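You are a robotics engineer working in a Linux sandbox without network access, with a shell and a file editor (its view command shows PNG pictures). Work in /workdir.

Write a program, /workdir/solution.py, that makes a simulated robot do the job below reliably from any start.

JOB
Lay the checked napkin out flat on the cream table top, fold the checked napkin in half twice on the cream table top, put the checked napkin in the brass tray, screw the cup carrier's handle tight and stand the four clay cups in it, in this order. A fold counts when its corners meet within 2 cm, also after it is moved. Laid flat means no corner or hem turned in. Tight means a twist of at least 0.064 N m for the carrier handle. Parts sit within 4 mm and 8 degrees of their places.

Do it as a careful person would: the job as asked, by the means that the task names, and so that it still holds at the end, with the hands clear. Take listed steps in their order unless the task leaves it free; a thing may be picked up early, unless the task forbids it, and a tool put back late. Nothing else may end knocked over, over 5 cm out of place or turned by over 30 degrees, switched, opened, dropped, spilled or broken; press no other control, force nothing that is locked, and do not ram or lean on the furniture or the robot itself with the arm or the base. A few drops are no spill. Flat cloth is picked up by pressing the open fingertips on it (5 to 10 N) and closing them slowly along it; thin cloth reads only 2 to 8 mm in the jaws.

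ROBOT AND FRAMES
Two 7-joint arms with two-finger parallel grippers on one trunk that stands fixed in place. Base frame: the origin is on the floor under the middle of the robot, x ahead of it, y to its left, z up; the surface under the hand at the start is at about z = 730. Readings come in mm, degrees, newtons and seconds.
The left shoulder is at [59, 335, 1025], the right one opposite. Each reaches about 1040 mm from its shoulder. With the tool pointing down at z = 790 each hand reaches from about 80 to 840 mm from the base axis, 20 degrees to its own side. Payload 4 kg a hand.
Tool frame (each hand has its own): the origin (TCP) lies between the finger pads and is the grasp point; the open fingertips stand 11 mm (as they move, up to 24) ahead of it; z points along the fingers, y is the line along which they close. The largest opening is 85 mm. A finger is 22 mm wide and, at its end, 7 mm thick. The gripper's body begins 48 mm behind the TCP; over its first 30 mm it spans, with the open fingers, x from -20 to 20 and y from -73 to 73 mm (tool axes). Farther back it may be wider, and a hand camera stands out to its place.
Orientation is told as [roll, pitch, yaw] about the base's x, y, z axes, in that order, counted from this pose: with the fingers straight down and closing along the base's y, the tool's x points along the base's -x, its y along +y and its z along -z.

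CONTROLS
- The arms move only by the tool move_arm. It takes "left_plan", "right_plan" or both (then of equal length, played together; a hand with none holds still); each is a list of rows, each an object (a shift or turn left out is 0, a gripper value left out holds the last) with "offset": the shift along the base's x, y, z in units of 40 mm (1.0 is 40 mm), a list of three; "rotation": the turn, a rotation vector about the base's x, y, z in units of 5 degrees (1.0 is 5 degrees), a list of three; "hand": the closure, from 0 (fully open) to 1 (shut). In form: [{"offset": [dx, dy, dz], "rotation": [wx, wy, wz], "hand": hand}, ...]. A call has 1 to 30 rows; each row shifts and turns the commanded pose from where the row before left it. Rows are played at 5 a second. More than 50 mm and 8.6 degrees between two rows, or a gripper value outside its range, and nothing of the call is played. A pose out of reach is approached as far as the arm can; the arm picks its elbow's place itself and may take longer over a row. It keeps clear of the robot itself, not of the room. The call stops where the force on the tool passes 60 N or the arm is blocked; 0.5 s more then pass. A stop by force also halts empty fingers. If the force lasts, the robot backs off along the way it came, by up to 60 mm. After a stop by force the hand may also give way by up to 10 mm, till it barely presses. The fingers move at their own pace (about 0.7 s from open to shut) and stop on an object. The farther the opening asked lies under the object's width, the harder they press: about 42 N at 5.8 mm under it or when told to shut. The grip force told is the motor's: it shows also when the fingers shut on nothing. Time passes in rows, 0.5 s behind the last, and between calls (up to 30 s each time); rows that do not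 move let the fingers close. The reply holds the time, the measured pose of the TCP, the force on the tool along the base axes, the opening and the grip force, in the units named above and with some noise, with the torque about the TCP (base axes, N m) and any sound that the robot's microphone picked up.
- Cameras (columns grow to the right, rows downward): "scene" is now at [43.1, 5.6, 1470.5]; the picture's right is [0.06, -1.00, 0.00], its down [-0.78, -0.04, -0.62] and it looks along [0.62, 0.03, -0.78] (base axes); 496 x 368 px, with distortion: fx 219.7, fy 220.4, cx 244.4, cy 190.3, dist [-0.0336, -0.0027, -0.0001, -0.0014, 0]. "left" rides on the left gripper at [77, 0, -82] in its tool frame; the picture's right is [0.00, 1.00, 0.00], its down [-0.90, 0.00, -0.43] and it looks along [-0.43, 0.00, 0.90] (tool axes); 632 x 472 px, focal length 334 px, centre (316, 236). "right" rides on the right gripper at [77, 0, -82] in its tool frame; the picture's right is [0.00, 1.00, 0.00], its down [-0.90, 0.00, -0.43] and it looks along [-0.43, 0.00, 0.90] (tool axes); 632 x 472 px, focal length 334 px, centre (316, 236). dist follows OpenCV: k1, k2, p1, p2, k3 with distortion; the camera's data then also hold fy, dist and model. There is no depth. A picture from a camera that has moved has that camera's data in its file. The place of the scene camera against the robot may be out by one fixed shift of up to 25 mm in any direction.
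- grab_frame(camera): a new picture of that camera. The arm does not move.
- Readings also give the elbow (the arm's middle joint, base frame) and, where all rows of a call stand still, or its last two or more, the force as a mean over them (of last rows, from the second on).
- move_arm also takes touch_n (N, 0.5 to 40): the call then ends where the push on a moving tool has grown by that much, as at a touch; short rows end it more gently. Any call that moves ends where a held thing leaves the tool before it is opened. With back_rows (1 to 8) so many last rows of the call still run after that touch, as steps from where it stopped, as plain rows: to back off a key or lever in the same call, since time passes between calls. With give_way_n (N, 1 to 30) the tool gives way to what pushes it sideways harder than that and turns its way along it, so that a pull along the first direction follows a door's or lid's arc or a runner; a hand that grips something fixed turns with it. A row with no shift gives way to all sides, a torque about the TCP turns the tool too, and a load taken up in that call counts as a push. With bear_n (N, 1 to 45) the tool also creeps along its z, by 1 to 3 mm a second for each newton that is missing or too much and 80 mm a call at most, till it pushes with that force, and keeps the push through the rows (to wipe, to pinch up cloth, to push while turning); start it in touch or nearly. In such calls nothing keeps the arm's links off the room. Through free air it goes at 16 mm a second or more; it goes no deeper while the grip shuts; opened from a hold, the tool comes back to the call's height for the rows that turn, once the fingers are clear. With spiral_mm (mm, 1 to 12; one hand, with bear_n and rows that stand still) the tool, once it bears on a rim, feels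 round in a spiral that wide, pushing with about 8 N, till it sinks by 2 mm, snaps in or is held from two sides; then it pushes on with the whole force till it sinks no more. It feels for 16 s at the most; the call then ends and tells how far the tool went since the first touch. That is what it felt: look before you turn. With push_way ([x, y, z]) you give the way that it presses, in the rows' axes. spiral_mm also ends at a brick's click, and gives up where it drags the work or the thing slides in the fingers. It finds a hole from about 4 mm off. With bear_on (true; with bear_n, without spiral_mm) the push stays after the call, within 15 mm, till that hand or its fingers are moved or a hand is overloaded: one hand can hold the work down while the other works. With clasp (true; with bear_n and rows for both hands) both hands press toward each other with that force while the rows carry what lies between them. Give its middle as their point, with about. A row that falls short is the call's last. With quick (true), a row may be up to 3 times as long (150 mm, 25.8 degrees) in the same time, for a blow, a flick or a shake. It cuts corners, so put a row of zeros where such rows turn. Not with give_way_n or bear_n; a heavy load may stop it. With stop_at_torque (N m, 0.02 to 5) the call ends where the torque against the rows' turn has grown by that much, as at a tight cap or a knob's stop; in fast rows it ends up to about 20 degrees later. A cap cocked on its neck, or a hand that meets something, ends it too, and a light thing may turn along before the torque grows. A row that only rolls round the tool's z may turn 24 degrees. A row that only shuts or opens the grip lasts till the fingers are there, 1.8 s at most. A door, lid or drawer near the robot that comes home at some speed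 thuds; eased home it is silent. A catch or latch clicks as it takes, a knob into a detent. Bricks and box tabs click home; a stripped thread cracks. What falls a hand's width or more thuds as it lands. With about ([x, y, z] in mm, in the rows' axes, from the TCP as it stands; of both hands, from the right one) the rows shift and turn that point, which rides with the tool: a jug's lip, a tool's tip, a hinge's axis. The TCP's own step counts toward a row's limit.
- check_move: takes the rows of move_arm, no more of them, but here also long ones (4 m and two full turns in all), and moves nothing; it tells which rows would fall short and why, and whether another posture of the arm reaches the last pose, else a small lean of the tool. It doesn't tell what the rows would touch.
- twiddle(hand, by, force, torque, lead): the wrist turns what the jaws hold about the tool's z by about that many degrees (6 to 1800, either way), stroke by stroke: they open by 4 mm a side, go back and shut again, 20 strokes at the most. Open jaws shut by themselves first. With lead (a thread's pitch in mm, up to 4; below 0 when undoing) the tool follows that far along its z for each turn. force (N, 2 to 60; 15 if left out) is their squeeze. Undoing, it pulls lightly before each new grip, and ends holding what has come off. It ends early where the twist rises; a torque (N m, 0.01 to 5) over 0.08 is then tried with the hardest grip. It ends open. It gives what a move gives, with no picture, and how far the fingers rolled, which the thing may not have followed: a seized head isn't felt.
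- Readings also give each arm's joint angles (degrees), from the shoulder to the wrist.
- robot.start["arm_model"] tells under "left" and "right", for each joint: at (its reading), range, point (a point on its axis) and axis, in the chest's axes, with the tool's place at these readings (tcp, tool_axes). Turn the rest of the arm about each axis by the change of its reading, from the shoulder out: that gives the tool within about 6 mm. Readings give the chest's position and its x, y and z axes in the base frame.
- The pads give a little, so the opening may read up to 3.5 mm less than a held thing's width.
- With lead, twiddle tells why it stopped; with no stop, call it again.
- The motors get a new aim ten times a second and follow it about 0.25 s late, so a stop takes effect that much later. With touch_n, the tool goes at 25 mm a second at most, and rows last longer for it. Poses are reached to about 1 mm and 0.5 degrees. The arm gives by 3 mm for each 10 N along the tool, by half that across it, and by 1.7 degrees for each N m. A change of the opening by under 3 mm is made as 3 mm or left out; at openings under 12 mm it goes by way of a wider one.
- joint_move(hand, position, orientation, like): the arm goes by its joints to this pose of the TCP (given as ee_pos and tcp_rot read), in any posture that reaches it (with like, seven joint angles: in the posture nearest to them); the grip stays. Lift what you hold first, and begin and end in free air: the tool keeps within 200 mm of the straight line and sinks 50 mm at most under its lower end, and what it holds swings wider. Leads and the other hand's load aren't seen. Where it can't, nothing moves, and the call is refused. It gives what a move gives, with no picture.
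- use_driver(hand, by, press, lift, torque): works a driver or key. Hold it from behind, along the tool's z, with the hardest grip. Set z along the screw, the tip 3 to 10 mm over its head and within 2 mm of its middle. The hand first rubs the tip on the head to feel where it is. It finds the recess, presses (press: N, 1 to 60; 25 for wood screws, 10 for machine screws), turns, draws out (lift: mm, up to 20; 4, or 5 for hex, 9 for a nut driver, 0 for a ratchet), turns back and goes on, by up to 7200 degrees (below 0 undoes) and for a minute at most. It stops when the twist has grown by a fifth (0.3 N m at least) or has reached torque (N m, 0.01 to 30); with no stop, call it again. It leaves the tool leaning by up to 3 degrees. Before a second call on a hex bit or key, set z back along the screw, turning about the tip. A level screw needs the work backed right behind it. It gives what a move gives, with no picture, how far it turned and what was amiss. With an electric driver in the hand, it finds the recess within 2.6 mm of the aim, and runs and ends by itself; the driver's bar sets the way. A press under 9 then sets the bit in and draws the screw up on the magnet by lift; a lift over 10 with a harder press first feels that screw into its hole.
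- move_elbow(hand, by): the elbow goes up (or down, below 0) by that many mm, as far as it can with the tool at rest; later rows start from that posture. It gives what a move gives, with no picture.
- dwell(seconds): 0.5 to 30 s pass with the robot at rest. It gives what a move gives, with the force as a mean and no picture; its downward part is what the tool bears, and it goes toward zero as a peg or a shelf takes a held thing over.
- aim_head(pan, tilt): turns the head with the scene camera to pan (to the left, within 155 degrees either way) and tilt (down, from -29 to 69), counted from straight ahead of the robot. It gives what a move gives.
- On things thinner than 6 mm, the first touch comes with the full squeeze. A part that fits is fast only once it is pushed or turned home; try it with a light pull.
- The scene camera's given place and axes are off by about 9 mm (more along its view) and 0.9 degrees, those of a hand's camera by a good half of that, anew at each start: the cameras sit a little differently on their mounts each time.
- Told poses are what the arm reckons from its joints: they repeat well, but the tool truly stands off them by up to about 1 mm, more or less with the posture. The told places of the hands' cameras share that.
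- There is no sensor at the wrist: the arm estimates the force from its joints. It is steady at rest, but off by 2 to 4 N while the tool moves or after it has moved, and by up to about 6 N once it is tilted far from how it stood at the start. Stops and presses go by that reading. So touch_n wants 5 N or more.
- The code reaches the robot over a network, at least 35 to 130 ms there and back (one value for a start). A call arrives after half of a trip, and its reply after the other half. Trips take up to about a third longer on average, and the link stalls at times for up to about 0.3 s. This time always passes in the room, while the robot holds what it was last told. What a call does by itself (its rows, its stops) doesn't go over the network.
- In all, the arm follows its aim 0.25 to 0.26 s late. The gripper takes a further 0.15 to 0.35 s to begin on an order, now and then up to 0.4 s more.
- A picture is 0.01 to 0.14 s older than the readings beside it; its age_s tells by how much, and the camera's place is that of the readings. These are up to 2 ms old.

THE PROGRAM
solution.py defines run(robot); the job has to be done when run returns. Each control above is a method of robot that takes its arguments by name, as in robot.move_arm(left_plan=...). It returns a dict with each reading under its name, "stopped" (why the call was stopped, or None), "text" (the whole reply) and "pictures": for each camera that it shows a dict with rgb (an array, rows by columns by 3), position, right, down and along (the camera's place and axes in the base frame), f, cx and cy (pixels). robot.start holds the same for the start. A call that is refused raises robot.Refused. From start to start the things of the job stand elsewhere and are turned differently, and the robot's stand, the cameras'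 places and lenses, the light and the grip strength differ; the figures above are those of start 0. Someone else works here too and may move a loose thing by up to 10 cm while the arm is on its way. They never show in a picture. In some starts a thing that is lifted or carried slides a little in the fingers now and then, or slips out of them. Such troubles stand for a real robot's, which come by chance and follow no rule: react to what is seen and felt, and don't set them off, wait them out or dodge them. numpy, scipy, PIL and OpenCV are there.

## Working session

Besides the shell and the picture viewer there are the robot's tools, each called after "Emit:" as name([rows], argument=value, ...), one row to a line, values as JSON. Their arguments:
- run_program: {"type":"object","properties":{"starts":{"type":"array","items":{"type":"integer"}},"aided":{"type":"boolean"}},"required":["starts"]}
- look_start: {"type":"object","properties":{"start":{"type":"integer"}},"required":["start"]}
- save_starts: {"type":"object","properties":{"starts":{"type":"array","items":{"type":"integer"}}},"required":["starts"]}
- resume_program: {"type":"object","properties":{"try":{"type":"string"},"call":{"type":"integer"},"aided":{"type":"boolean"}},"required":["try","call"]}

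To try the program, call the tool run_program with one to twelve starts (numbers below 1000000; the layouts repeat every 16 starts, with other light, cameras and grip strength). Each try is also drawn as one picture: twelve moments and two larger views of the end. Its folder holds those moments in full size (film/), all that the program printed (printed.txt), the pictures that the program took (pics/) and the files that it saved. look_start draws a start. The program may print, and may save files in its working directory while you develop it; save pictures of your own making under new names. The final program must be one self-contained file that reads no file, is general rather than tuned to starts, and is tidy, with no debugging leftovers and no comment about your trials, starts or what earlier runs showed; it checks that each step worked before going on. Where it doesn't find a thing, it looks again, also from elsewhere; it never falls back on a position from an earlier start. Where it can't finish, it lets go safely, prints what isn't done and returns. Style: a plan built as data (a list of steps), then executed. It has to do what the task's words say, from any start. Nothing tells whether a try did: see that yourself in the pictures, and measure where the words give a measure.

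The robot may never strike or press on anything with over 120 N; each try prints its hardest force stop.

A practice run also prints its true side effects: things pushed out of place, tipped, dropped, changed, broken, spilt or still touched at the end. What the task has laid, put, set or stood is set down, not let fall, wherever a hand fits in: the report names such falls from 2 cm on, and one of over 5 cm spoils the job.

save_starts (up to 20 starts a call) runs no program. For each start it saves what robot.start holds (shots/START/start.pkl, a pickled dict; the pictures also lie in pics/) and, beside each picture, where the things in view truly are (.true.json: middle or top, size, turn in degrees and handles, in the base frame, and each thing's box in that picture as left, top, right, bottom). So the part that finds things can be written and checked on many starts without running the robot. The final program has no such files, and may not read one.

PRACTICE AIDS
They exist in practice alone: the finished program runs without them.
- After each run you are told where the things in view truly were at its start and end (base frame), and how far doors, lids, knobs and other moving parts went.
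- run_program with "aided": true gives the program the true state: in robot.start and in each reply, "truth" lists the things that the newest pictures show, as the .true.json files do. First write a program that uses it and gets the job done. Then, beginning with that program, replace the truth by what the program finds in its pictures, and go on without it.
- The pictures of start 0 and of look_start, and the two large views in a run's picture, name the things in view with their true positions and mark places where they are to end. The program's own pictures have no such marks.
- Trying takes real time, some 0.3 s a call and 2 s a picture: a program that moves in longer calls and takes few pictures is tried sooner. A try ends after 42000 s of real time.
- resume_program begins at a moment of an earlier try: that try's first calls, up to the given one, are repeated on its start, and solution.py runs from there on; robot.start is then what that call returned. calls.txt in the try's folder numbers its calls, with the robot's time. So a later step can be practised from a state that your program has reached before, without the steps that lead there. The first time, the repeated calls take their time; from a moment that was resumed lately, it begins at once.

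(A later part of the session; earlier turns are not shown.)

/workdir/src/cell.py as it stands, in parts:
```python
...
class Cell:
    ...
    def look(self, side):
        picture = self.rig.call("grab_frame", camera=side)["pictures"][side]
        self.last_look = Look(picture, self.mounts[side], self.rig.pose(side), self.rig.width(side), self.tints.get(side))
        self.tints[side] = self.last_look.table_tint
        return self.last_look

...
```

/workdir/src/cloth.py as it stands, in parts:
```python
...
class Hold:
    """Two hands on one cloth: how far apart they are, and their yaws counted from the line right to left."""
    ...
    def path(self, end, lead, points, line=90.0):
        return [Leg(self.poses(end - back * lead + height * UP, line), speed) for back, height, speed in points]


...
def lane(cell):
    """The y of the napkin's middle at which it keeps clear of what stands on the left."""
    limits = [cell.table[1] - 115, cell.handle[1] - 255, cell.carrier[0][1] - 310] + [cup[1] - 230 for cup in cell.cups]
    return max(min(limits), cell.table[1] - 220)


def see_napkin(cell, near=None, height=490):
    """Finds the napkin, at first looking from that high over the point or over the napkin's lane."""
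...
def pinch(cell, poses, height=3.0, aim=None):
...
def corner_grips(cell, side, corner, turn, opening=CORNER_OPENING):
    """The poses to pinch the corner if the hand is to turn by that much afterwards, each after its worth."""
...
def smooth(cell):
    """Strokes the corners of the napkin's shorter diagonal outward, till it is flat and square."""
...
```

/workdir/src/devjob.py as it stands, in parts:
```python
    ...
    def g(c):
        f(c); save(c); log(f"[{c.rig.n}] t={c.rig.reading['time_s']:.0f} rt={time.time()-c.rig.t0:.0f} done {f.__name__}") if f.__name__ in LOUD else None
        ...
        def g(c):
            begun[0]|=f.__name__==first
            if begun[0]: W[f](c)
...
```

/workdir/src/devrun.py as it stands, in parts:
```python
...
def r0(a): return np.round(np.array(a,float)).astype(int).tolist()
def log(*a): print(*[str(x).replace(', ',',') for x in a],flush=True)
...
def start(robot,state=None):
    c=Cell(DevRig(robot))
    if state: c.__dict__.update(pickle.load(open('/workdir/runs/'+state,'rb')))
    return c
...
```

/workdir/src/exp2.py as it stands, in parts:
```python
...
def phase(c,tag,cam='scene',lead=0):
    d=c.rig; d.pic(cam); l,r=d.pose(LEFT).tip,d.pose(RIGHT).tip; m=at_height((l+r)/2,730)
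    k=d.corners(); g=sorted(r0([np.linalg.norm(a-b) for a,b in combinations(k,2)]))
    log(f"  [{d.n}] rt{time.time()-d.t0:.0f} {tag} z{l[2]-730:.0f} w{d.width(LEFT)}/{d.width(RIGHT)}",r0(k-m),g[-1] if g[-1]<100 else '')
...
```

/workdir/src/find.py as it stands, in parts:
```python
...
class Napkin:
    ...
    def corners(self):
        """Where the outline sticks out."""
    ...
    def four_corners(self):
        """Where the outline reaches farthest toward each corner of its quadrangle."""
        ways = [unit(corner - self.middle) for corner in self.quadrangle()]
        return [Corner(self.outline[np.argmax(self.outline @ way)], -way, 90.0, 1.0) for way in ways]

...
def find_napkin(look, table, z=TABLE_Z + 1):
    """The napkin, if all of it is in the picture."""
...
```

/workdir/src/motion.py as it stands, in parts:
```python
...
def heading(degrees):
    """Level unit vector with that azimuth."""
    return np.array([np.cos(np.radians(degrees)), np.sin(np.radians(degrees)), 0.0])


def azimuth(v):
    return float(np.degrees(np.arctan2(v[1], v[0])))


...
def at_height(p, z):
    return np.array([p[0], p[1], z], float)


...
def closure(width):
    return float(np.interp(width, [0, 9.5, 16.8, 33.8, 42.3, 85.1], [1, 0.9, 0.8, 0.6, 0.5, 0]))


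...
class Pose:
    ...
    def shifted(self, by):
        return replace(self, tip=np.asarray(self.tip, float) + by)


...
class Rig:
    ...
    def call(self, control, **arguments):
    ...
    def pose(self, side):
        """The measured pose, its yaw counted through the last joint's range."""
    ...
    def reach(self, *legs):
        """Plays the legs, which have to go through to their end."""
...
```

```bash
cd /workdir; cat src/dev.py src/exp2.py src/devrun.py; cat tools/ed.py; cat solution.py
```

```text
"""Development helpers for experiments."""
import json, time, pickle
import numpy as np
from scipy.spatial.transform import Rotation as Rot, Slerp
DOWN=np.diag([-1.,1.,-1.])
def rot(yaw=0,pitch=0,roll=0):
    return Rot.from_euler('xyz',[roll,pitch,yaw],degrees=True).as_matrix()@DOWN
def trot(R,axis,deg):
    return R@Rot.from_euler(axis,deg,degrees=True).as_matrix()
class Dev:
    def __init__(s,robot):
        s.r=robot; s.st=robot.start; s.n=0; s.truth=robot.start.get('truth'); s.t0=time.time()
        if 'left_ee_pos' not in s.st: s.call('dwell',seconds=0.5)
    def call(s,name,**k):
        r=getattr(s.r,name)(**k); s.n+=1
        if 'left_ee_pos' in r: s.st=r
        if r.get('truth'): s.truth=r['truth']
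        if r.get('stopped'): print('  stopped:',r['stopped'])
        s.last=r
        return r
    def pos(s,a): return np.array(s.st[a+'_ee_pos'],float)
    def R(s,a):
        r,p,y=s.st[a+'_tcp_rot']; return rot(y,p,r)
    def thing(s,name):
        return [t for t in s.truth if t['name']==name]
    def nap(s):
        t=s.thing('checked napkin'); return t[0] if t else None
    def show(s,tag,arms=('left','right')):
        o=f"[{s.n}] t={s.st['time_s']} rt={time.time()-s.t0:.0f} {tag}:"
        for a in arms: o+=f" {a[0]} {s.st[a+'_ee_pos']} {s.st[a+'_tcp_rot']} w{s.st[a+'_width']} g{s.st[a+'_grasp_force']} F{s.st[a+'_wrist_force']}"
        print(o)
    def shown(s):
        n=s.nap()
        if n: print('     nap',np.array(n['own_corners']).astype(int).tolist(),'top',n['top_z'],'open',n['lies_open'],{k:v for k,v in n.items() if k not in('name','centre','corners','top_z','own_corners','lies_open','box')})
    def pic(s,cam):
        r=s.call('grab_frame',camera=cam)
        p=r['pictures'][cam]
        json.dump({'truth':r.get('truth'),'st':{k:v for k,v in s.st.items() if k not in('pictures','text','truth','arm_model')}},open(f'pics/{s.n:03d}_{cam}.info.json','w'))
        return p
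    def rows(s,segs):
        """segs: list of dict(left=(p,R,g),right=(p,R,g),step=,n=)"""
        arms=[a for a in('left','right') if any(a in g for g in segs)]
        cur={a:[s.pos(a),s.R(a)] for a in arms}
        out={a:[] for a in arms}
        for g in segs:
            n=g.get('n',1); d={}
            for a in arms:
                p,R,h=g.get(a,(None,None,None))
                dp=np.zeros(3) if p is None else np.array(p,float)-cur[a][0]
                dr=np.zeros(3) if R is None else Rot.from_matrix(R@cur[a][1].T).as_rotvec(degrees=True)
                n=max(n,int(np.ceil(np.linalg.norm(dp)/g.get('step',45))),int(np.ceil(np.linalg.norm(dr)/g.get('turn',8))))
                d[a]=(dp,dr,h)
                cur[a][0]=cur[a][0]+dp
                if R is not None: cur[a][1]=R
            for a in arms:
                dp,dr,h=d[a]
                for i in range(n):
                    row={'offset':(dp/n/40).tolist(),'rotation':(dr/n/5).tolist()}
                    if h is not None:
                        row['hand']=float(h) if np.isscalar(h) else float(h[0]+(h[1]-h[0])*(i+1)/n)
                    out[a].append(row)
        return out
    def path(s,*segs,**k):
        out=s.rows(segs); N=len(next(iter(out.values())))
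        for i in range(0,N,30):
            r=s.call('move_arm',**{a+'_plan':v[i:i+30] for a,v in out.items()},**k)
            if r['stopped']: break
        return r
    def go(s,a,p=None,R=None,h=None,step=45,n=1,**k):
        return s.path({a:(p,R,h),'step':step,'n':n},**k)
import os
def startno(): return int(os.getcwd().split('start')[-1].split('_')[0])
def hand_for(w): return float(np.interp(w,[0,9.5,16.8,33.8,42.3,85.1],[1,0.9,0.8,0.6,0.5,0]))
def unit(v):
    v=np.array(v,float); return v/np.linalg.norm(v)
def az(deg): return np.array([np.cos(np.radians(deg)),np.sin(np.radians(deg)),0.])
from devrun import *
def runno(): return int(os.getcwd().split('/')[-1].split('_')[0])
def phase(c,tag,cam='scene',lead=0):
    d=c.rig; d.pic(cam); l,r=d.pose(LEFT).tip,d.pose(RIGHT).tip; m=at_height((l+r)/2,730)
    k=d.corners(); g=sorted(r0([np.linalg.norm(a-b) for a,b in combinations(k,2)]))
    log(f"  [{d.n}] rt{time.time()-d.t0:.0f} {tag} z{l[2]-730:.0f} w{d.width(LEFT)}/{d.width(RIGHT)}",r0(k-m),g[-1] if g[-1]<100 else '')
def strip_points(c,allow=3,inl=12,inr=12):
    corners=c.napkin.quadrangle(); along=unit(corners[2]-corners[3]); across=np.cross(UP,along)
    left=cloth_middle(c.last_look,corners,17)+(17-inl)*across-allow*along
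    width=(corners[2:]-corners[:2]).mean(0)@across
    return left,left-(width-inl-inr)*across
def do_pinch(c,poses,force=7,height=3,rows=None):
    over=lambda mm:{s:p.but(tip=at_height(p.tip,730+mm)) for s,p in poses.items()}
    c.travel(over(60)); c.rig.reach(Leg(over(height),speed=140))
    c.rig.call('move_arm',bear_n=force,**{f'{s}_plan':rows or [{},{},{'hand':1.},{}] for s in poses})
"""Development wrapper: runs steps with logging; keeps the cell's state for resumed tries."""
import sys, traceback, copy, glob
from dev2 import *
import find, cell as cellmod, cloth
from cloth import *
def r0(a): return np.round(np.array(a,float)).astype(int).tolist()
def log(*a): print(*[str(x).replace(', ',',') for x in a],flush=True)
def wrapf(mod,name,after=None,before=None):
    f=getattr(mod,name)
    def g(*a,**k):
        if before: before(*a,**k)
        try: r=f(*a,**k)
        except Trouble:
            if after and getattr(after,'always',0): after(None,*a,**k)
            raise
        if after: after(r,*a,**k)
        return r
    setattr(mod,name,g)
def save(c):
    st={k:v for k,v in c.__dict__.items() if k not in('rig',)}
    pickle.dump({k:v for k,v in st.items() if k not in('last_look','napkin')},open('state.pkl','wb')); pickle.dump((c.mounts,c.rig.truth),open('mounts.pkl','wb'))
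    os.makedirs('states',exist_ok=True); pickle.dump({k:v for k,v in st.items() if k not in('last_look','napkin')},open(f'states/{c.rig.n:03d}.pkl','wb'))
def nap_after(n,c,*a,**k):
    d=c.rig; t=d.truth.get('checked napkin',[None])[0]; save(c)
    log(f"[{d.n}] t={d.reading['time_s']:.0f} rt={time.time()-d.t0:.0f} nap {n.spread:.2f} sides{r0(side_lengths(n.quadrangle()))} blunt{r0(n.blunt())}",
        f"box{r0(side_lengths(n.box())[:2])}",t and f"| {t['lies_open']} {r0(np.array(t['own_corners'])-c.table)} gaps{sorted(r0([np.linalg.norm(np.subtract(a,b)) for a,b in combinations(t['own_corners'],2)]))}")
def pinch_after(r,c,poses,*a,**k):
    d=c.rig
    if r and k.get('aim'): log('   aim',*[f"{s[0]}{np.round(r[s].tip-poses[s].tip,1)[:2].tolist()} at{np.round(d.pose(s).tip-r[s].tip,1).tolist()}" for s in r])
    pass; log('   pinch',*[f"{s[0]}{r0(p.tip[:2]-c.table[:2])} y{p.yaw%360:.0f} l{np.linalg.norm(p.lean):.0f} " for s,p in poses.items()],*d.grips[-4:]); d.grips=[]
pinch_after.always=1
NAP=nap_after
wrapf(cloth,'see_napkin',lambda *a,**k:NAP(*a,**k)); wrapf(cloth,'pinch',pinch_after)
def lay_after(r,c,poses,lead): log('   laid',lead,round(apart(c.rig.pose(LEFT).tip,c.rig.pose(RIGHT).tip)-14),f'rt{time.time()-c.rig.t0:.0f}')
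wrapf(cloth,'lay_hem',lay_after)
def start(robot,state=None):
    c=Cell(DevRig(robot))
    if state: c.__dict__.update(pickle.load(open('/workdir/runs/'+state,'rb')))
    return c
def steps(c,*fs):
    for f in fs:
        try: f(c)
        except Trouble as e: log('TROUBLE in',f.__name__,e); return False
        except Exception: traceback.print_exc(file=sys.stdout); return False
        save(c); log(f"[{c.rig.n}] t={c.rig.reading['time_s']:.0f} rt={time.time()-c.rig.t0:.0f} done {f.__name__}")
    return True
import re
def sub(path,a,b,n=1):
    s=open(path).read(); assert s.count(a)>=1,(path,a); open(path,'w').write(s.replace(a,b,n))
def subf(path,name,new):
    s=open(path).read(); r=re.compile(r'^def '+name+r'\(.*?(?=^def |^@|^class |\Z)',re.S|re.M); assert r.search(s),name
    last=r.search(s).end()==len(s)
    open(path,'w').write(r.sub(lambda m:(new.strip('\n')+('\n' if last else '\n\n\n')) if new else '',s,1))
import sys; sys.path.insert(0,'/workdir/src')
from exp5 import *
def run(robot):
    c=start(robot,'047_start1/states/040.pkl')
    rounds(c,[(0,34,4.2,4.2),(-50.3,18,4.2,4.2),(50.3,36,4.2,4.2),(-100.5,20,4.2,4.2),(100.5,22,4.2,4.2),(-25.1,50,4.2,4.2),(25.1,32,4.2,4.2),
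              (75.4,27,0,0),(75.4,27,8.4,8.4),(75.4,34,4.2,4.2),(0,34,4.2,4.2)])
```

```bash
cd /workdir; cat tools/folds.py; grep -h "GAP" runs/0{56,57,58,65,66,67,68,69,70,71,72,73,75}_*/printed.txt | cut -c1-200 | head -60; grep -l GAP runs/*/printed.txt; cat src/exp4.py src/exp5.py; cat src/dev2.py
```

```text
import sys,glob,pickle,numpy as np
from itertools import combinations
# prints napkin truth (flat / strip / packet) for each saved shot where it changes
for run in sys.argv[1:]:
  for d in sorted(glob.glob(f'/workdir/runs/{run}*')):
    last=None
    for f in sorted(glob.glob(d+'/shots/*.pkl')):
        s=pickle.load(open(f,'rb')); t=[t for t in s.get('truth') or [] if 'napkin' in t['name']]
        if not t: continue
        k=np.array(t[0]['own_corners']); 
        if k[:,2].max()>765 or (last is not None and np.abs(k-last).max()<2.5): continue
        last=k; D=lambda i,j:round(np.linalg.norm(k[i]-k[j])); g=sorted(D(i,j) for i,j in combinations(range(4),2)); r=lambda a:np.round(a).astype(int).tolist()
        tag=d.split('/')[-1]+':'+f.split('/')[-1][:3]
        if g[-1]<70: print(tag,'PACKET',g[-1],*[f"{i}:{r(k[i]-[*k.mean(0)[:2],730])}".replace(' ','') for i in np.argsort(k[:,2])])
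        elif g[1]<40 and g[2]>300:
            o=sorted(range(4),key=lambda i:-k[i,0]); up=lambda p:sorted(p,key=lambda i:k[i,2]); a,b=up(o[:2]),up(o[2:])
            print(tag,'strip far',a,r(k[a[1]]-k[a[0]]),'near',b,r(k[b[1]]-k[b[0]]))
        elif t[0]['lies_open']>.92:
            c=k.mean(0); fl=int(np.argmax((k-c)@[1,1,0])); print(tag,'flat',t[0]['lies_open'],'far-left',fl,'s',round((D(fl,(fl+2)%4)-D((fl+1)%4,(fl+3)%4))*.707,1))
[23] nap 0.25 s[167,164,167,169] b[1,2,2,9] | GAP 12 [[0,1,1,1],[1,-2,3,1],[2,-3,-3,5],[3,5,0,10]]
[31] nap 0.25 s[165,164,167,168] b[1,3,2,10] | GAP 12 [[0,1,1,1],[1,-2,3,1],[2,-3,-3,5],[3,5,0,10]]
[40] nap 0.24 s[162,165,163,163] b[0,1,1,8] | GAP 14 [[0,-1,-2,5],[1,-2,0,7],[2,-4,-2,12],[3,6,2,16]]
[74] nap 0.16 s[111,153,170,185] b[24,10,17,9] | GAP 52 [[2,-8,17,1],[3,8,25,4],[1,13,-27,5],[0,-13,-16,12]]
[78] nap 0.16 s[111,151,168,184] b[23,10,16,9] | GAP 52 [[2,-8,17,1],[3,8,25,4],[1,13,-27,5],[0,-13,-16,12]]
[177] nap 0.25 s[164,165,168,178] b[7,5,3,4] | GAP 23 [[0,1,0,1],[1,-3,4,4],[2,4,-12,9],[3,-3,8,14]]
[185] nap 0.26 s[164,166,168,179] b[7,4,3,4] | GAP 23 [[0,1,0,1],[1,-3,4,4],[2,4,-12,9],[3,-3,8,14]]
[194] nap 0.25 s[163,166,168,177] b[10,1,4,6] | GAP 25 [[0,-2,2,5],[1,-8,9,5],[2,4,-12,9],[3,7,1,18]]
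[23] nap 0.24 s[159,167,161,169] b[3,3,1,4] | GAP 21 [[0,-4,6,1],[1,1,-8,1],[2,1,-9,8],[3,1,12,8]]
[12] nap 0.25 s[164,166,168,177] b[4,8,1,11] | GAP 21 [[0,-2,9,1],[1,-6,4,2],[2,0,-12,4],[3,8,-2,9]]
[12] nap 0.25 s[167,171,169,169] b[0,11,1,5] | GAP 17 [[0,4,4,1],[1,-2,-4,1],[2,-2,-9,6],[3,0,8,8]]
[12] nap 0.25 s[170,165,163,180] b[10,7,0,14] | GAP 28 [[0,-8,12,1],[1,-7,2,2],[2,3,-14,3],[3,11,-1,8]]
[91] nap 0.26 s[177,165,170,178] b[14,4,2,1] | GAP 22 [[0,7,0,1],[1,8,-8,1],[2,-12,2,2],[3,-3,6,6]]
[99] nap 0.26 s[177,165,170,179] b[14,3,3,0] | GAP 22 [[0,7,0,1],[1,8,-8,1],[2,-12,2,2],[3,-3,6,6]]
[108] nap 0.26 s[168,168,169,178] b[13,5,1,1] | GAP 19 [[0,3,0,5],[1,8,-8,5],[2,-7,2,5],[3,-3,6,9]]
[79] nap 0.26 s[168,165,170,175] b[1,5,1,3] | GAP 23 [[0,3,3,1],[1,4,-9,1],[2,-6,-7,5],[3,-2,12,7]]
[87] nap 0.26 s[168,165,169,175] b[2,5,1,3] | GAP 23 [[0,3,3,1],[1,4,-9,1],[2,-6,-7,5],[3,-2,12,7]]
[96] nap 0.25 s[164,165,169,174] b[1,4,3,3] | GAP 21 [[0,1,6,5],[1,3,-7,5],[2,-2,-10,10],[3,-1,11,11]]
[73] nap 0.25 s[167,165,170,166] b[2,4,3,1] | GAP 19 [[0,-3,11,1],[1,1,-1,1],[3,7,-5,5],[2,-4,-5,6]]
[81] nap 0.25 s[167,164,170,166] b[2,4,3,1] | GAP 19 [[0,-3,11,1],[1,1,-1,1],[3,7,-5,5],[2,-4,-5,6]]
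[90] nap 0.25 s[170,158,164,184] b[10,2,3,11] | GAP 38 [[1,-3,4,5],[0,-8,15,6],[3,16,-14,6],[2,-4,-6,7]]
[80] nap 0.25 s[174,164,166,170] b[7,1,3,1] | GAP 18 [[0,8,-6,1],[1,-2,2,1],[2,-8,3,2],[3,2,0,7]]
[88] nap 0.25 s[174,164,166,171] b[8,1,2,2] | GAP 18 [[0,8,-6,1],[1,-2,2,1],[2,-8,3,2],[3,2,0,7]]
[100] nap 0.26 s[169,163,169,178] b[9,1,2,6] | GAP 28 [[3,-3,12,1],[2,-8,4,2],[1,0,-6,4],[0,10,-10,12]]
[108] nap 0.26 s[168,162,169,178] b[8,0,3,6] | GAP 28 [[3,-3,12,1],[2,-8,4,2],[1,0,-6,4],[0,10,-10,12]]
[117] nap 0.26 s[174,161,164,186] b[16,2,3,4] | GAP 36 [[3,-7,15,6],[2,-11,8,8],[1,5,-10,9],[0,14,-12,16]]
[81] nap 0.25 s[167,160,170,169] b[6,2,5,8] | GAP 25 [[0,-2,-2,1],[1,-3,-2,2],[3,-2,12,2],[2,7,-10,10]]
[89] nap 0.25 s[167,161,170,169] b[6,2,6,8] | GAP 25 [[0,-2,-2,1],[1,-3,-2,2],[3,-2,12,2],[2,7,-10,10]]
runs/043_start16/printed.txt
runs/045_start16/printed.txt
runs/048_start16/printed.txt
runs/051_start16/printed.txt
runs/052_start16/printed.txt
runs/053_start16/printed.txt
runs/054_start16/printed.txt
runs/055_start16/printed.txt
runs/056_start1/printed.txt
runs/057_start130/printed.txt
runs/058_start1/printed.txt
runs/065_start1/printed.txt
runs/067_start1/printed.txt
runs/068_start1/printed.txt
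runs/069_start202/printed.txt
runs/069_start217/printed.txt
runs/070_start300/printed.txt
runs/070_start307/printed.txt
runs/070_start312/printed.txt
runs/070_start325/printed.txt
from devjob import *
def gather(c,tag,k0,cams=(RIGHT,)):
    d=c.rig
    for s in cams: d.pic(s)
    k=d.corners(); m=(k-k0)[:,0]; f=sorted(range(4),key=lambda i:-k0[i,0]); a,b=[sorted(p,key=lambda i:k0[i,2]) for p in(f[:2],f[2:])]
    log(f'  [{d.n}] rt{time.time()-d.t0:.0f}',tag,*d.grips[-3:],f"top {m[b[1]]-m[a[1]]:.0f} bottom {m[b[0]]-m[a[0]]:.0f}"); d.grips=[]; return k
def strip_pinch(c,op=28,force=7,inl=12,inr=12,dx=0,lean=0,first=None,sides=(LEFT,RIGHT),order=False):
    d=c.rig; q=c.napkin.quadrangle(); left,right=(cloth_middle(c.strip_look,q,i) for i in(17,-17)); across=unit(left-right); ahead=np.cross(across,UP)
    left,right=left+(17-inl)*across+dx*ahead,right-(17-inr)*across+dx*ahead
    hold,line=Hold(apart(left,right),(180,0)),azimuth(left-right); poses=hold.poses((left+right)/2,line,op)
    poses[RIGHT]=poses[RIGHT].but(lean=lean*across); poses={s:poses[s] for s in sides}
    over=lambda mm:{s:p.but(tip=at_height(p.tip,730+mm+11*np.sin(np.radians(np.linalg.norm(p.lean))))) for s,p in poses.items()}
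    c.travel(over(25),over=750); d.reach(Leg(over(3),speed=140))
    d.call('move_arm',bear_n=force,**{f'{s}_plan':[{}]*4 for s in poses})
    rows=([{'hand':closure(w)} for w in first] if first else [])+[{'hand':1.}]
    if order:
        for s in poses: d.call('move_arm',**{f'{s}_plan':rows})
    else: d.call('move_arm',**{f'{s}_plan':rows for s in poses})
    firm_up(d); return hold,poses
def undo(c,poses,op):
    d=c.rig; d.call('move_arm',bear_n=5,**{f'{s}_plan':[{},{'hand':closure(op)},{}] for s in poses}); d.move(Leg({s:p.but(tip=at_height(p.tip,755)) for s,p in poses.items()}))
def see_strip(c):
    c.strip_look=c.look(RIGHT); c.napkin=find_napkin(c.strip_look,c.table,732); return c.rig.corners()
def finish2(c,hold):
    end = at_height([c.table[0] - 60, lane(c) + 70], TABLE_Z); drape(c, hold, end, heading(0), 90, 165, 70, 18); cloth.see_napkin(c,end-[83,0,0],340)
def strip_poses(c,op=28,inl=12,inr=12,dx=0,lean=0,slant=0):
    q=c.napkin.quadrangle(); left,right=(cloth_middle(c.strip_look,q,i) for i in(17,-17)); across=unit(left-right); ahead=np.cross(across,UP)
    left,right=left+(17-inl)*across+dx*ahead,right-(17-inr)*across+dx*ahead
    hold,line=Hold(apart(left,right),(180,slant)),azimuth(left-right); poses=hold.poses((left+right)/2,line,op)
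    poses[RIGHT]=poses[RIGHT].but(lean=lean*across); return hold,poses
def press(c,poses,force=7):
    d=c.rig; over=lambda mm:{s:p.but(tip=at_height(p.tip,730+mm+11*np.sin(np.radians(np.linalg.norm(p.lean))))) for s,p in poses.items()}
    c.travel(over(25),over=750); d.reach(Leg(over(3),speed=140)); d.call('move_arm',bear_n=force,**{f'{s}_plan':[{}]*4 for s in poses})
def wlog(c): r=c.rig.reading; return '/'.join(f"{r[a+'_width']},{r[a+'_grasp_force']:.0f},{r[a+'_wrist_force'][2]:.0f}" for a in(LEFT,RIGHT))
def standing(c,poses,k,to=13,lift=4.,pics=True):
    d=c.rig; z=lambda:'/'.join(f'{d.pose(s).tip[2]:.1f}' for s in poses)
    d.call('move_arm',**{f'{s}_plan':[{'hand':closure(to)}] for s in poses}); gather(c,wlog(c)+' z'+z(),k,(RIGHT,) if pics else ())
    d.move(Leg({s:d.pose(s).shifted(lift*UP) for s in poses})); gather(c,wlog(c)+' z'+z(),k,())
    d.call('move_arm',**{f'{s}_plan':[{'hand':1.}] for s in poses}); gather(c,'shut z'+z(),k,(RIGHT,) if pics else ())
def stage(c,tag):
    d=c.rig; m=(d.pose(LEFT).tip+d.pose(RIGHT).tip)/2; k=d.corners()-[m[0],m[1],730]
    log(f'  [{d.n}] rt{time.time()-d.t0:.0f}',tag,f'z{m[2]-730:.0f}',wlog(c),r0(k[c.order]))
def set_order(c,k):
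    f=sorted(range(4),key=lambda i:-k[i,0]); a,b=[sorted(p,key=lambda i:k[i,2]) for p in(f[:2],f[2:])]; c.order=[a[1],a[0],b[0],b[1]]
def drape_logged(c,hold,hang=165,drag=70,nudge=18,pics=False):
    d=c.rig; end=at_height([c.table[0]-60,lane(c)+70],TABLE_Z); lead=heading(0); l,r=d.pose(LEFT).tip,d.pose(RIGHT).tip; stage(c,'pinched')
    d.move(Leg(hold.poses(at_height((l+r)/2,TABLE_Z+160),azimuth(l-r)),speed=200)); stage(c,'lift')
    pts=[(hang+drag,hang+30,240),(hang+drag,hang,100),(0.75*hang,0.72*hang,200),(45,30,200),(0,7,110)]
    d.move(*hold.path(end,lead,pts[:2])); stage(c,'hang')
    if pics: d.pic(RIGHT); d.pic(LEFT)
    d.move(*hold.path(end,lead,pts[2:3])); stage(c,'third')
    if pics: d.pic(RIGHT)
    d.move(*hold.path(end,lead,pts[3:])); stage(c,'laid')
    d.move(Leg(hold.poses(end+7*UP,90,22),rows=2),Leg(hold.poses(end+7*UP,90),rows=2),*hold.path(end,lead,[(-nudge,8,50),(-nudge-3,60,240)]))
    cloth.see_napkin(c,end-[83,0,0],340)
from devjob import *
def rounds(c,trials,inset=10,force=7):
    rig=c.rig; c.napkin=find_napkin(c.look(RIGHT),c.table,732); q=c.napkin.quadrangle(); look0=c.last_look
    beyond=wider_margin(look0,q)*STRIPE_OFF_MIDDLE; ends=[cloth_middle(look0,q,i) for i in(17,-17)]
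    across=unit(ends[0]-ends[1]); ahead=np.cross(across,UP)
    for u,op,dl,dr in trials:
        hold=Hold(apart(*ends)+34-2*inset,(180,0)); poses=hold.poses((ends[0]+ends[1])/2+u*ahead,azimuth(across),op)
        over=lambda mm:{s:p.but(tip=at_height(p.tip,730+mm)) for s,p in poses.items()}
        c.travel(over(40),over=760)
        for s,out,d in((LEFT,across,dl),(RIGHT,-across,dr)):
            look=c.look(s); e=find_edge(look,poses[s].tip-7*out,out)[0]; k=round((u+beyond)/STRIPE_PERIOD)*STRIPE_PERIOD-beyond
            m=to_stripe(look,e-19*out+(k-u)*ahead,ahead,9); poses[s]=poses[s].but(tip=e+(m+d-1)*ahead-inset*out)
        n=rig.n; rig.reach(Leg(over(20),speed=140),Leg(over(3),speed=140)); rig.call('move_arm',bear_n=force,**{f'{s}_plan':[{}]*4 for s in poses})
        at=[round(float((rig.pose(s).tip-poses[s].tip)@ahead)+d-1,1) for s,d in((LEFT,dl),(RIGHT,dr))]; k0=rig.corners()
        rig.call('move_arm',**{f'{s}_plan':[{'hand':1.}] for s in poses}); c.look(LEFT); c.look(RIGHT); k=(rig.corners()-k0)@ahead
        log(f'[{n},{rig.n}] u{u} op{op} aim{at}',*rig.grips,'L',r0(k[[0,1]]),'R',r0(k[[3,2]]),f'rt{time.time()-rig.t0:.0f}'); rig.grips=[]
        rig.call('move_arm',bear_n=5,**{f'{s}_plan':[{},{'hand':closure(op)},{}] for s in poses}); rig.move(Leg(over(45)))
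"""Development rig: logs calls, saves pictures with truth."""
import json, os, time, pickle
import numpy as np
from motion import *
def startno(): return int(os.getcwd().split('start')[-1].split('_')[0])
class DevRig(Rig):
    def __init__(s,robot):
        super().__init__(robot); s.n=0; s.maxelbow=0; s.tw=[]; s.grips=[]; s.truth={}; s.t0=time.time(); s.take(robot.start)
        if 'left_ee_pos' not in s.reading: s.call('dwell',seconds=0.5)
    def take(s,r):
        by={}
        for t in r.get('truth') or []: by.setdefault(t['name'],[]).append(t)
        s.truth.update(by)
    def call(s,control,**k):
        r=super().call(control,**k); s.n+=1; s.take(r)
        if s.n>4: s.maxelbow=max(s.maxelbow,s.reading['left_elbow'][1])
        if control=='move_arm' and any(p[-1].get('hand')==1.0 and len(p)<3 for q,p in k.items() if q.endswith('_plan')): s.grips.append(f"{r['time_s']%100:.1f}:"+'/'.join(f"{r[a+'_width']},{r[a+'_grasp_force']:.0f},{r[a+'_wrist_force'][2]:.0f}" for a in(LEFT,RIGHT)))
        if control=='twiddle': s.tw.append(round(r['fingers rolled']))
        if r.get('stopped') and 'as was asked' not in r['stopped'] and 'torque asked' not in r['stopped']: print('  stopped:',r['stopped'][:150])
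        for cam,p in r.get('pictures',{}).items():
            os.makedirs('shots',exist_ok=True)
            pickle.dump({'pic':p,'cam':cam,'truth':r.get('truth'),'reading':{k:v for k,v in s.reading.items() if k not in('pictures','text','truth','arm_model')}},open(f'shots/{s.n:03d}_{cam}.pkl','wb'))
        return r
    def move(s,*legs,**k):
        st=super().move(*legs,**k)
        off=max(np.linalg.norm(s.pose(a).tip-g.tip) for a,g in legs[-1].goals.items())
        if st and 'left the tool' in st: print('  SLIP at',[np.round(s.pose(a).tip).tolist() for a in legs[-1].goals],s.n)
        elif off>10 and not k: print('  SHORT by',round(off),[l[:300] for l in s.reading['text'].split('\n') if not l.startswith(('left_','right_','chest','head','time_s','truth'))][:3],[np.round(s.pose(a).tip).tolist() for a in(LEFT,RIGHT)],s.reading['left_joint angles'])
        return st
    def pic(s,cam): return s.call('grab_frame',camera=cam)['pictures'][cam]
    def thing(s,name): return s.truth[name][0]
    def corners(s): return np.array(s.thing('checked napkin')['own_corners'])
    def show(s,tag,arms=(LEFT,RIGHT),nap=True):
        o=f"[{s.n}] t={s.reading['time_s']} rt={time.time()-s.t0:.0f} {tag}:"
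        for a in arms:
            p=s.pose(a); r=s.reading
            o+=f" {a[0].upper()}{np.round(p.tip).astype(int).tolist()} y{p.yaw:.0f} l{np.linalg.norm(p.lean):.0f} w{r[a+'_width']} F{np.round(r[a+'_wrist_force']).astype(int).tolist()} j3={r[a+'_joint angles'][2]:.0f} ey={r[a+'_elbow'][1]:.0f}"
        if nap: o+=f" nap{s.corners().astype(int).tolist()} {s.thing('checked napkin')['lies_open']}"
        print(o.replace(', ',','))
```

```bash
cd /workdir
cat > src/exp6.py <<'E'
from devjob import *
from exp2 import phase
CORNER_IN=12.0
def zfold(cell, m=6.0, dbg=True):
    rig=cell.rig
    _, right, left, _ = cell.napkin.four_corners()
    poses={}
    for side,corner in ((LEFT,left),(RIGHT,right)):
        grips=[g for g in corner_grips(cell,side,corner,0) if heading(g[1].yaw)@corner.inward>0]
        poses[side]=max(grips,key=lambda g:g[0])[1]
    cloth.pinch(cell,poses)
    between=poses[LEFT].tip-poses[RIGHT].tip
    hold=Hold(HEM_SPAN,tuple(poses[s].yaw-azimuth(between) for s in (LEFT,RIGHT)))
    hem=at_height([cell.table[0]-35,lane(cell)-10],TABLE_Z); lead=heading(0)
    mid=poses[RIGHT].tip+between/2
    rig.reach(Leg(hold.poses(mid+[-20,0,150],azimuth(between)),speed=200),
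              *hold.path(hem,lead,[(-45,355,240),(-45,355,100),(-45,325,100),(125,250,200),(255,130,200)]))
    phase(cell,'turn')
    rig.reach(*hold.path(hem,lead,[(175,145,200),(110,120,200),(70,75,150)]))
    free={}
    for side,way in ((LEFT,heading(45)),(RIGHT,heading(-45))):
        o=find_napkin(cell.look(side),cell.table,TABLE_Z+1.5).outline
        free[side]=o[np.argmax(o@way)]
    k=rig.corners(); log('  seen',[r0(free[s]-hem) for s in free],'true',r0(k-hem))
    line=azimuth(free[LEFT]-free[RIGHT]); lead=heading(line-90); end=(free[LEFT]+free[RIGHT])/2-(m+CORNER_IN)*lead
    rig.reach(*hold.path(end,lead,[(17,35,120),(0,8,80)],line))
    cell.look(LEFT); cell.look(RIGHT); log('  down',r0(rig.corners()-hem))
    across=heading(line)
    rig.call("move_arm", bear_n=SMOOTH_FORCE, **{
        f"{side}_plan": [{}, {}, {"offset": (sign*7/40*across).tolist(), "hand": closure(CORNER_OPENING)}, {}, {}]
        for side, sign in ((LEFT, 1), (RIGHT, -1))})
    rig.reach(Leg({side: rig.pose(side).shifted(50 * UP) for side in (LEFT, RIGHT)}))
    cell.look(LEFT); cell.look(RIGHT); log('  open',r0(rig.corners()-hem))
    cloth.see_napkin(cell,hem-[83,0,0],400)
E
cat > solution.py <<'E'
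import sys; sys.path.insert(0,'/workdir/src')
from exp6 import *
def run(robot):
    c=start(robot,'047_start1/states/040.pkl')
    cloth.see_napkin(c); cloth.smooth(c); log('call',c.rig.n)
    zfold(c)
E
```

```text
(no output)
```

Emit:
resume_program(try="047_start1", call=40, aided=true)

```text
start 1: the program ran to its end; ended at 139 s after 30 calls; force stops 0; side effects: none; picture: runs/077_start1/film.png
truly, at the start (base frame, mm): checked napkin middle [676.0, -50.0, 746.0], its own corners [[720.0, 58.0, 738.0], [650.0, -24.0, 730.0], [648.0, -169.0, 757.0], [760.0, -65.0, 732.0]], 19% lying open; cream table top top [670.0, 10.0, 730.0], turned -90.0 degrees; tea tray top [555.0, -289.0, 734.0], turned -81.0 degrees; cup carrier middle [465.0, 384.0, 753.0], turned 96.0 degrees; clay tea cup middle [615.0, 265.0, 762.0], turned -154.0 degrees; clay tea cup middle [611.0, 405.0, 762.0], turned 141.0 degrees; clay tea cup middle [710.0, 442.0, 762.0], turned -91.0 degrees; clay tea cup middle [715.0, 275.0, 762.0], turned -89.0 degrees; carrier handle middle [674.0, 161.0, 793.0], turned -57.0 degrees; brass tray middle [555.0, -289.0, 741.0], turned -81.0 degrees
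truly, at the end (base frame, mm): checked napkin middle [521.0, -127.0, 735.0], its own corners [[602.0, 27.0, 744.0], [599.0, 36.0, 733.0], [590.0, -296.0, 733.0], [586.0, -294.0, 735.0]], 45% lying open; cream table top top [670.0, 10.0, 730.0], turned -90.0 degrees; cup carrier middle [465.0, 384.0, 753.0], turned 96.0 degrees; clay tea cup middle [615.0, 265.0, 762.0], turned -154.0 degrees; clay tea cup middle [611.0, 405.0, 762.0], turned 141.0 degrees; clay tea cup middle [710.0, 442.0, 762.0], turned -91.0 degrees; clay tea cup middle [715.0, 275.0, 762.0], turned -89.0 degrees; carrier handle middle [674.0, 161.0, 793.0], turned -57.0 degrees; carrier leaflet middle [863.0, 215.0, 863.0], turned -88.0 degrees
[2] nap 0.94 s[324,328,322,320] b[0,6,2,1] tips 465/445 | 0.95 diag 473/455 [[33,60,6],[-298,41,2],[-292,-283,2],[33,-271,3]]
[10] nap 0.97 s[329,331,326,326] b[1,4,1,0] tips 464/460 | 0.98 diag 473/469 [[34,59,4],[-300,46,3],[-290,-285,2],[41,-276,3]]
call 10
   pinch l[19,43] y227 l0  r[26,-262] y162 l0  22.0:2.4,6,6/1.9,6,9 23.8:1.6,34,0/1.6,34,2
  [18] rt201 turn z125 w1.6/1.6 [[10,159,127],[222,151,2],[211,-180,4],[15,-161,117]] 
  seen [[-37,148,0],[-49,-177,0]] true [[-60,157,77],[-35,151,2],[-46,-180,4],[-54,-159,68]]
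  down [[-46,143,9],[-35,151,2],[-45,-180,4],[-55,-176,4]]
  open [[-33,143,14],[-36,152,3],[-45,-180,3],[-49,-178,5]]
[30] nap 0.44 s[137,327,157,343] b[1,1,4,5] | top-bot far[1,0][3,-9,11] near[2,3][-4,2,2] len 332/322
```

```bash
cd /workdir; ls runs/077_start1/shots; cat tools/shots.py; python3 tools/shots.py 3 520 077_start1:20,21,23,24,27,28,30 2>&1 | tail -3
```

```text
002_right.pkl
004_right.pkl
010_right.pkl
012_right.pkl
018_scene.pkl
020_left.pkl
021_right.pkl
023_left.pkl
024_right.pkl
027_left.pkl
028_right.pkl
030_right.pkl
import sys,glob,pickle,cv2,numpy as np
# usage: shots.py cols width [crop=x0,y0,x1,y1] run:n,n ...
cols,w=int(sys.argv[1]),int(sys.argv[2]); ims=[]; crop=None
for a in sys.argv[3:]:
    if a.startswith('crop='): crop=[int(v) for v in a[5:].split(',')]; continue
    run,_,ns=a.partition(':'); run=glob.glob(f'/workdir/runs/{run}*')[0]
    for f in ([glob.glob(f'{run}/shots/{int(n):03d}_*')[0] for n in ns.split(',')] if ns else sorted(glob.glob(run+'/shots/*'))):
        im=pickle.load(open(f,'rb'))['pic']['rgb'][...,::-1]
        if crop: im=im[crop[1]:crop[3],crop[0]:crop[2]]
        h=int(w*im.shape[0]/im.shape[1]) if not ims else ims[0].shape[0]
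        im=cv2.resize((255*(im/255)**.8).astype('u1'),(w,h),interpolation=cv2.INTER_CUBIC if w>im.shape[1] else cv2.INTER_AREA)
        cv2.putText(im,run.split('/')[-1][:3]+' '+f.split('/')[-1][:-4],(4,14),0,.45,(0,255,255),1); ims.append(im)
while len(ims)%cols: ims.append(ims[0]*0)
cv2.imwrite('/workdir/viz/a.png',np.vstack([np.hstack(ims[i:i+cols]) for i in range(0,len(ims),cols)]))
```

```bash
cd /workdir; python3 tools/shots.py 3 520 077_start1:20,21,23,24,27,28,30,18 2>&1 | tail -3
```

```text
(no output)
```

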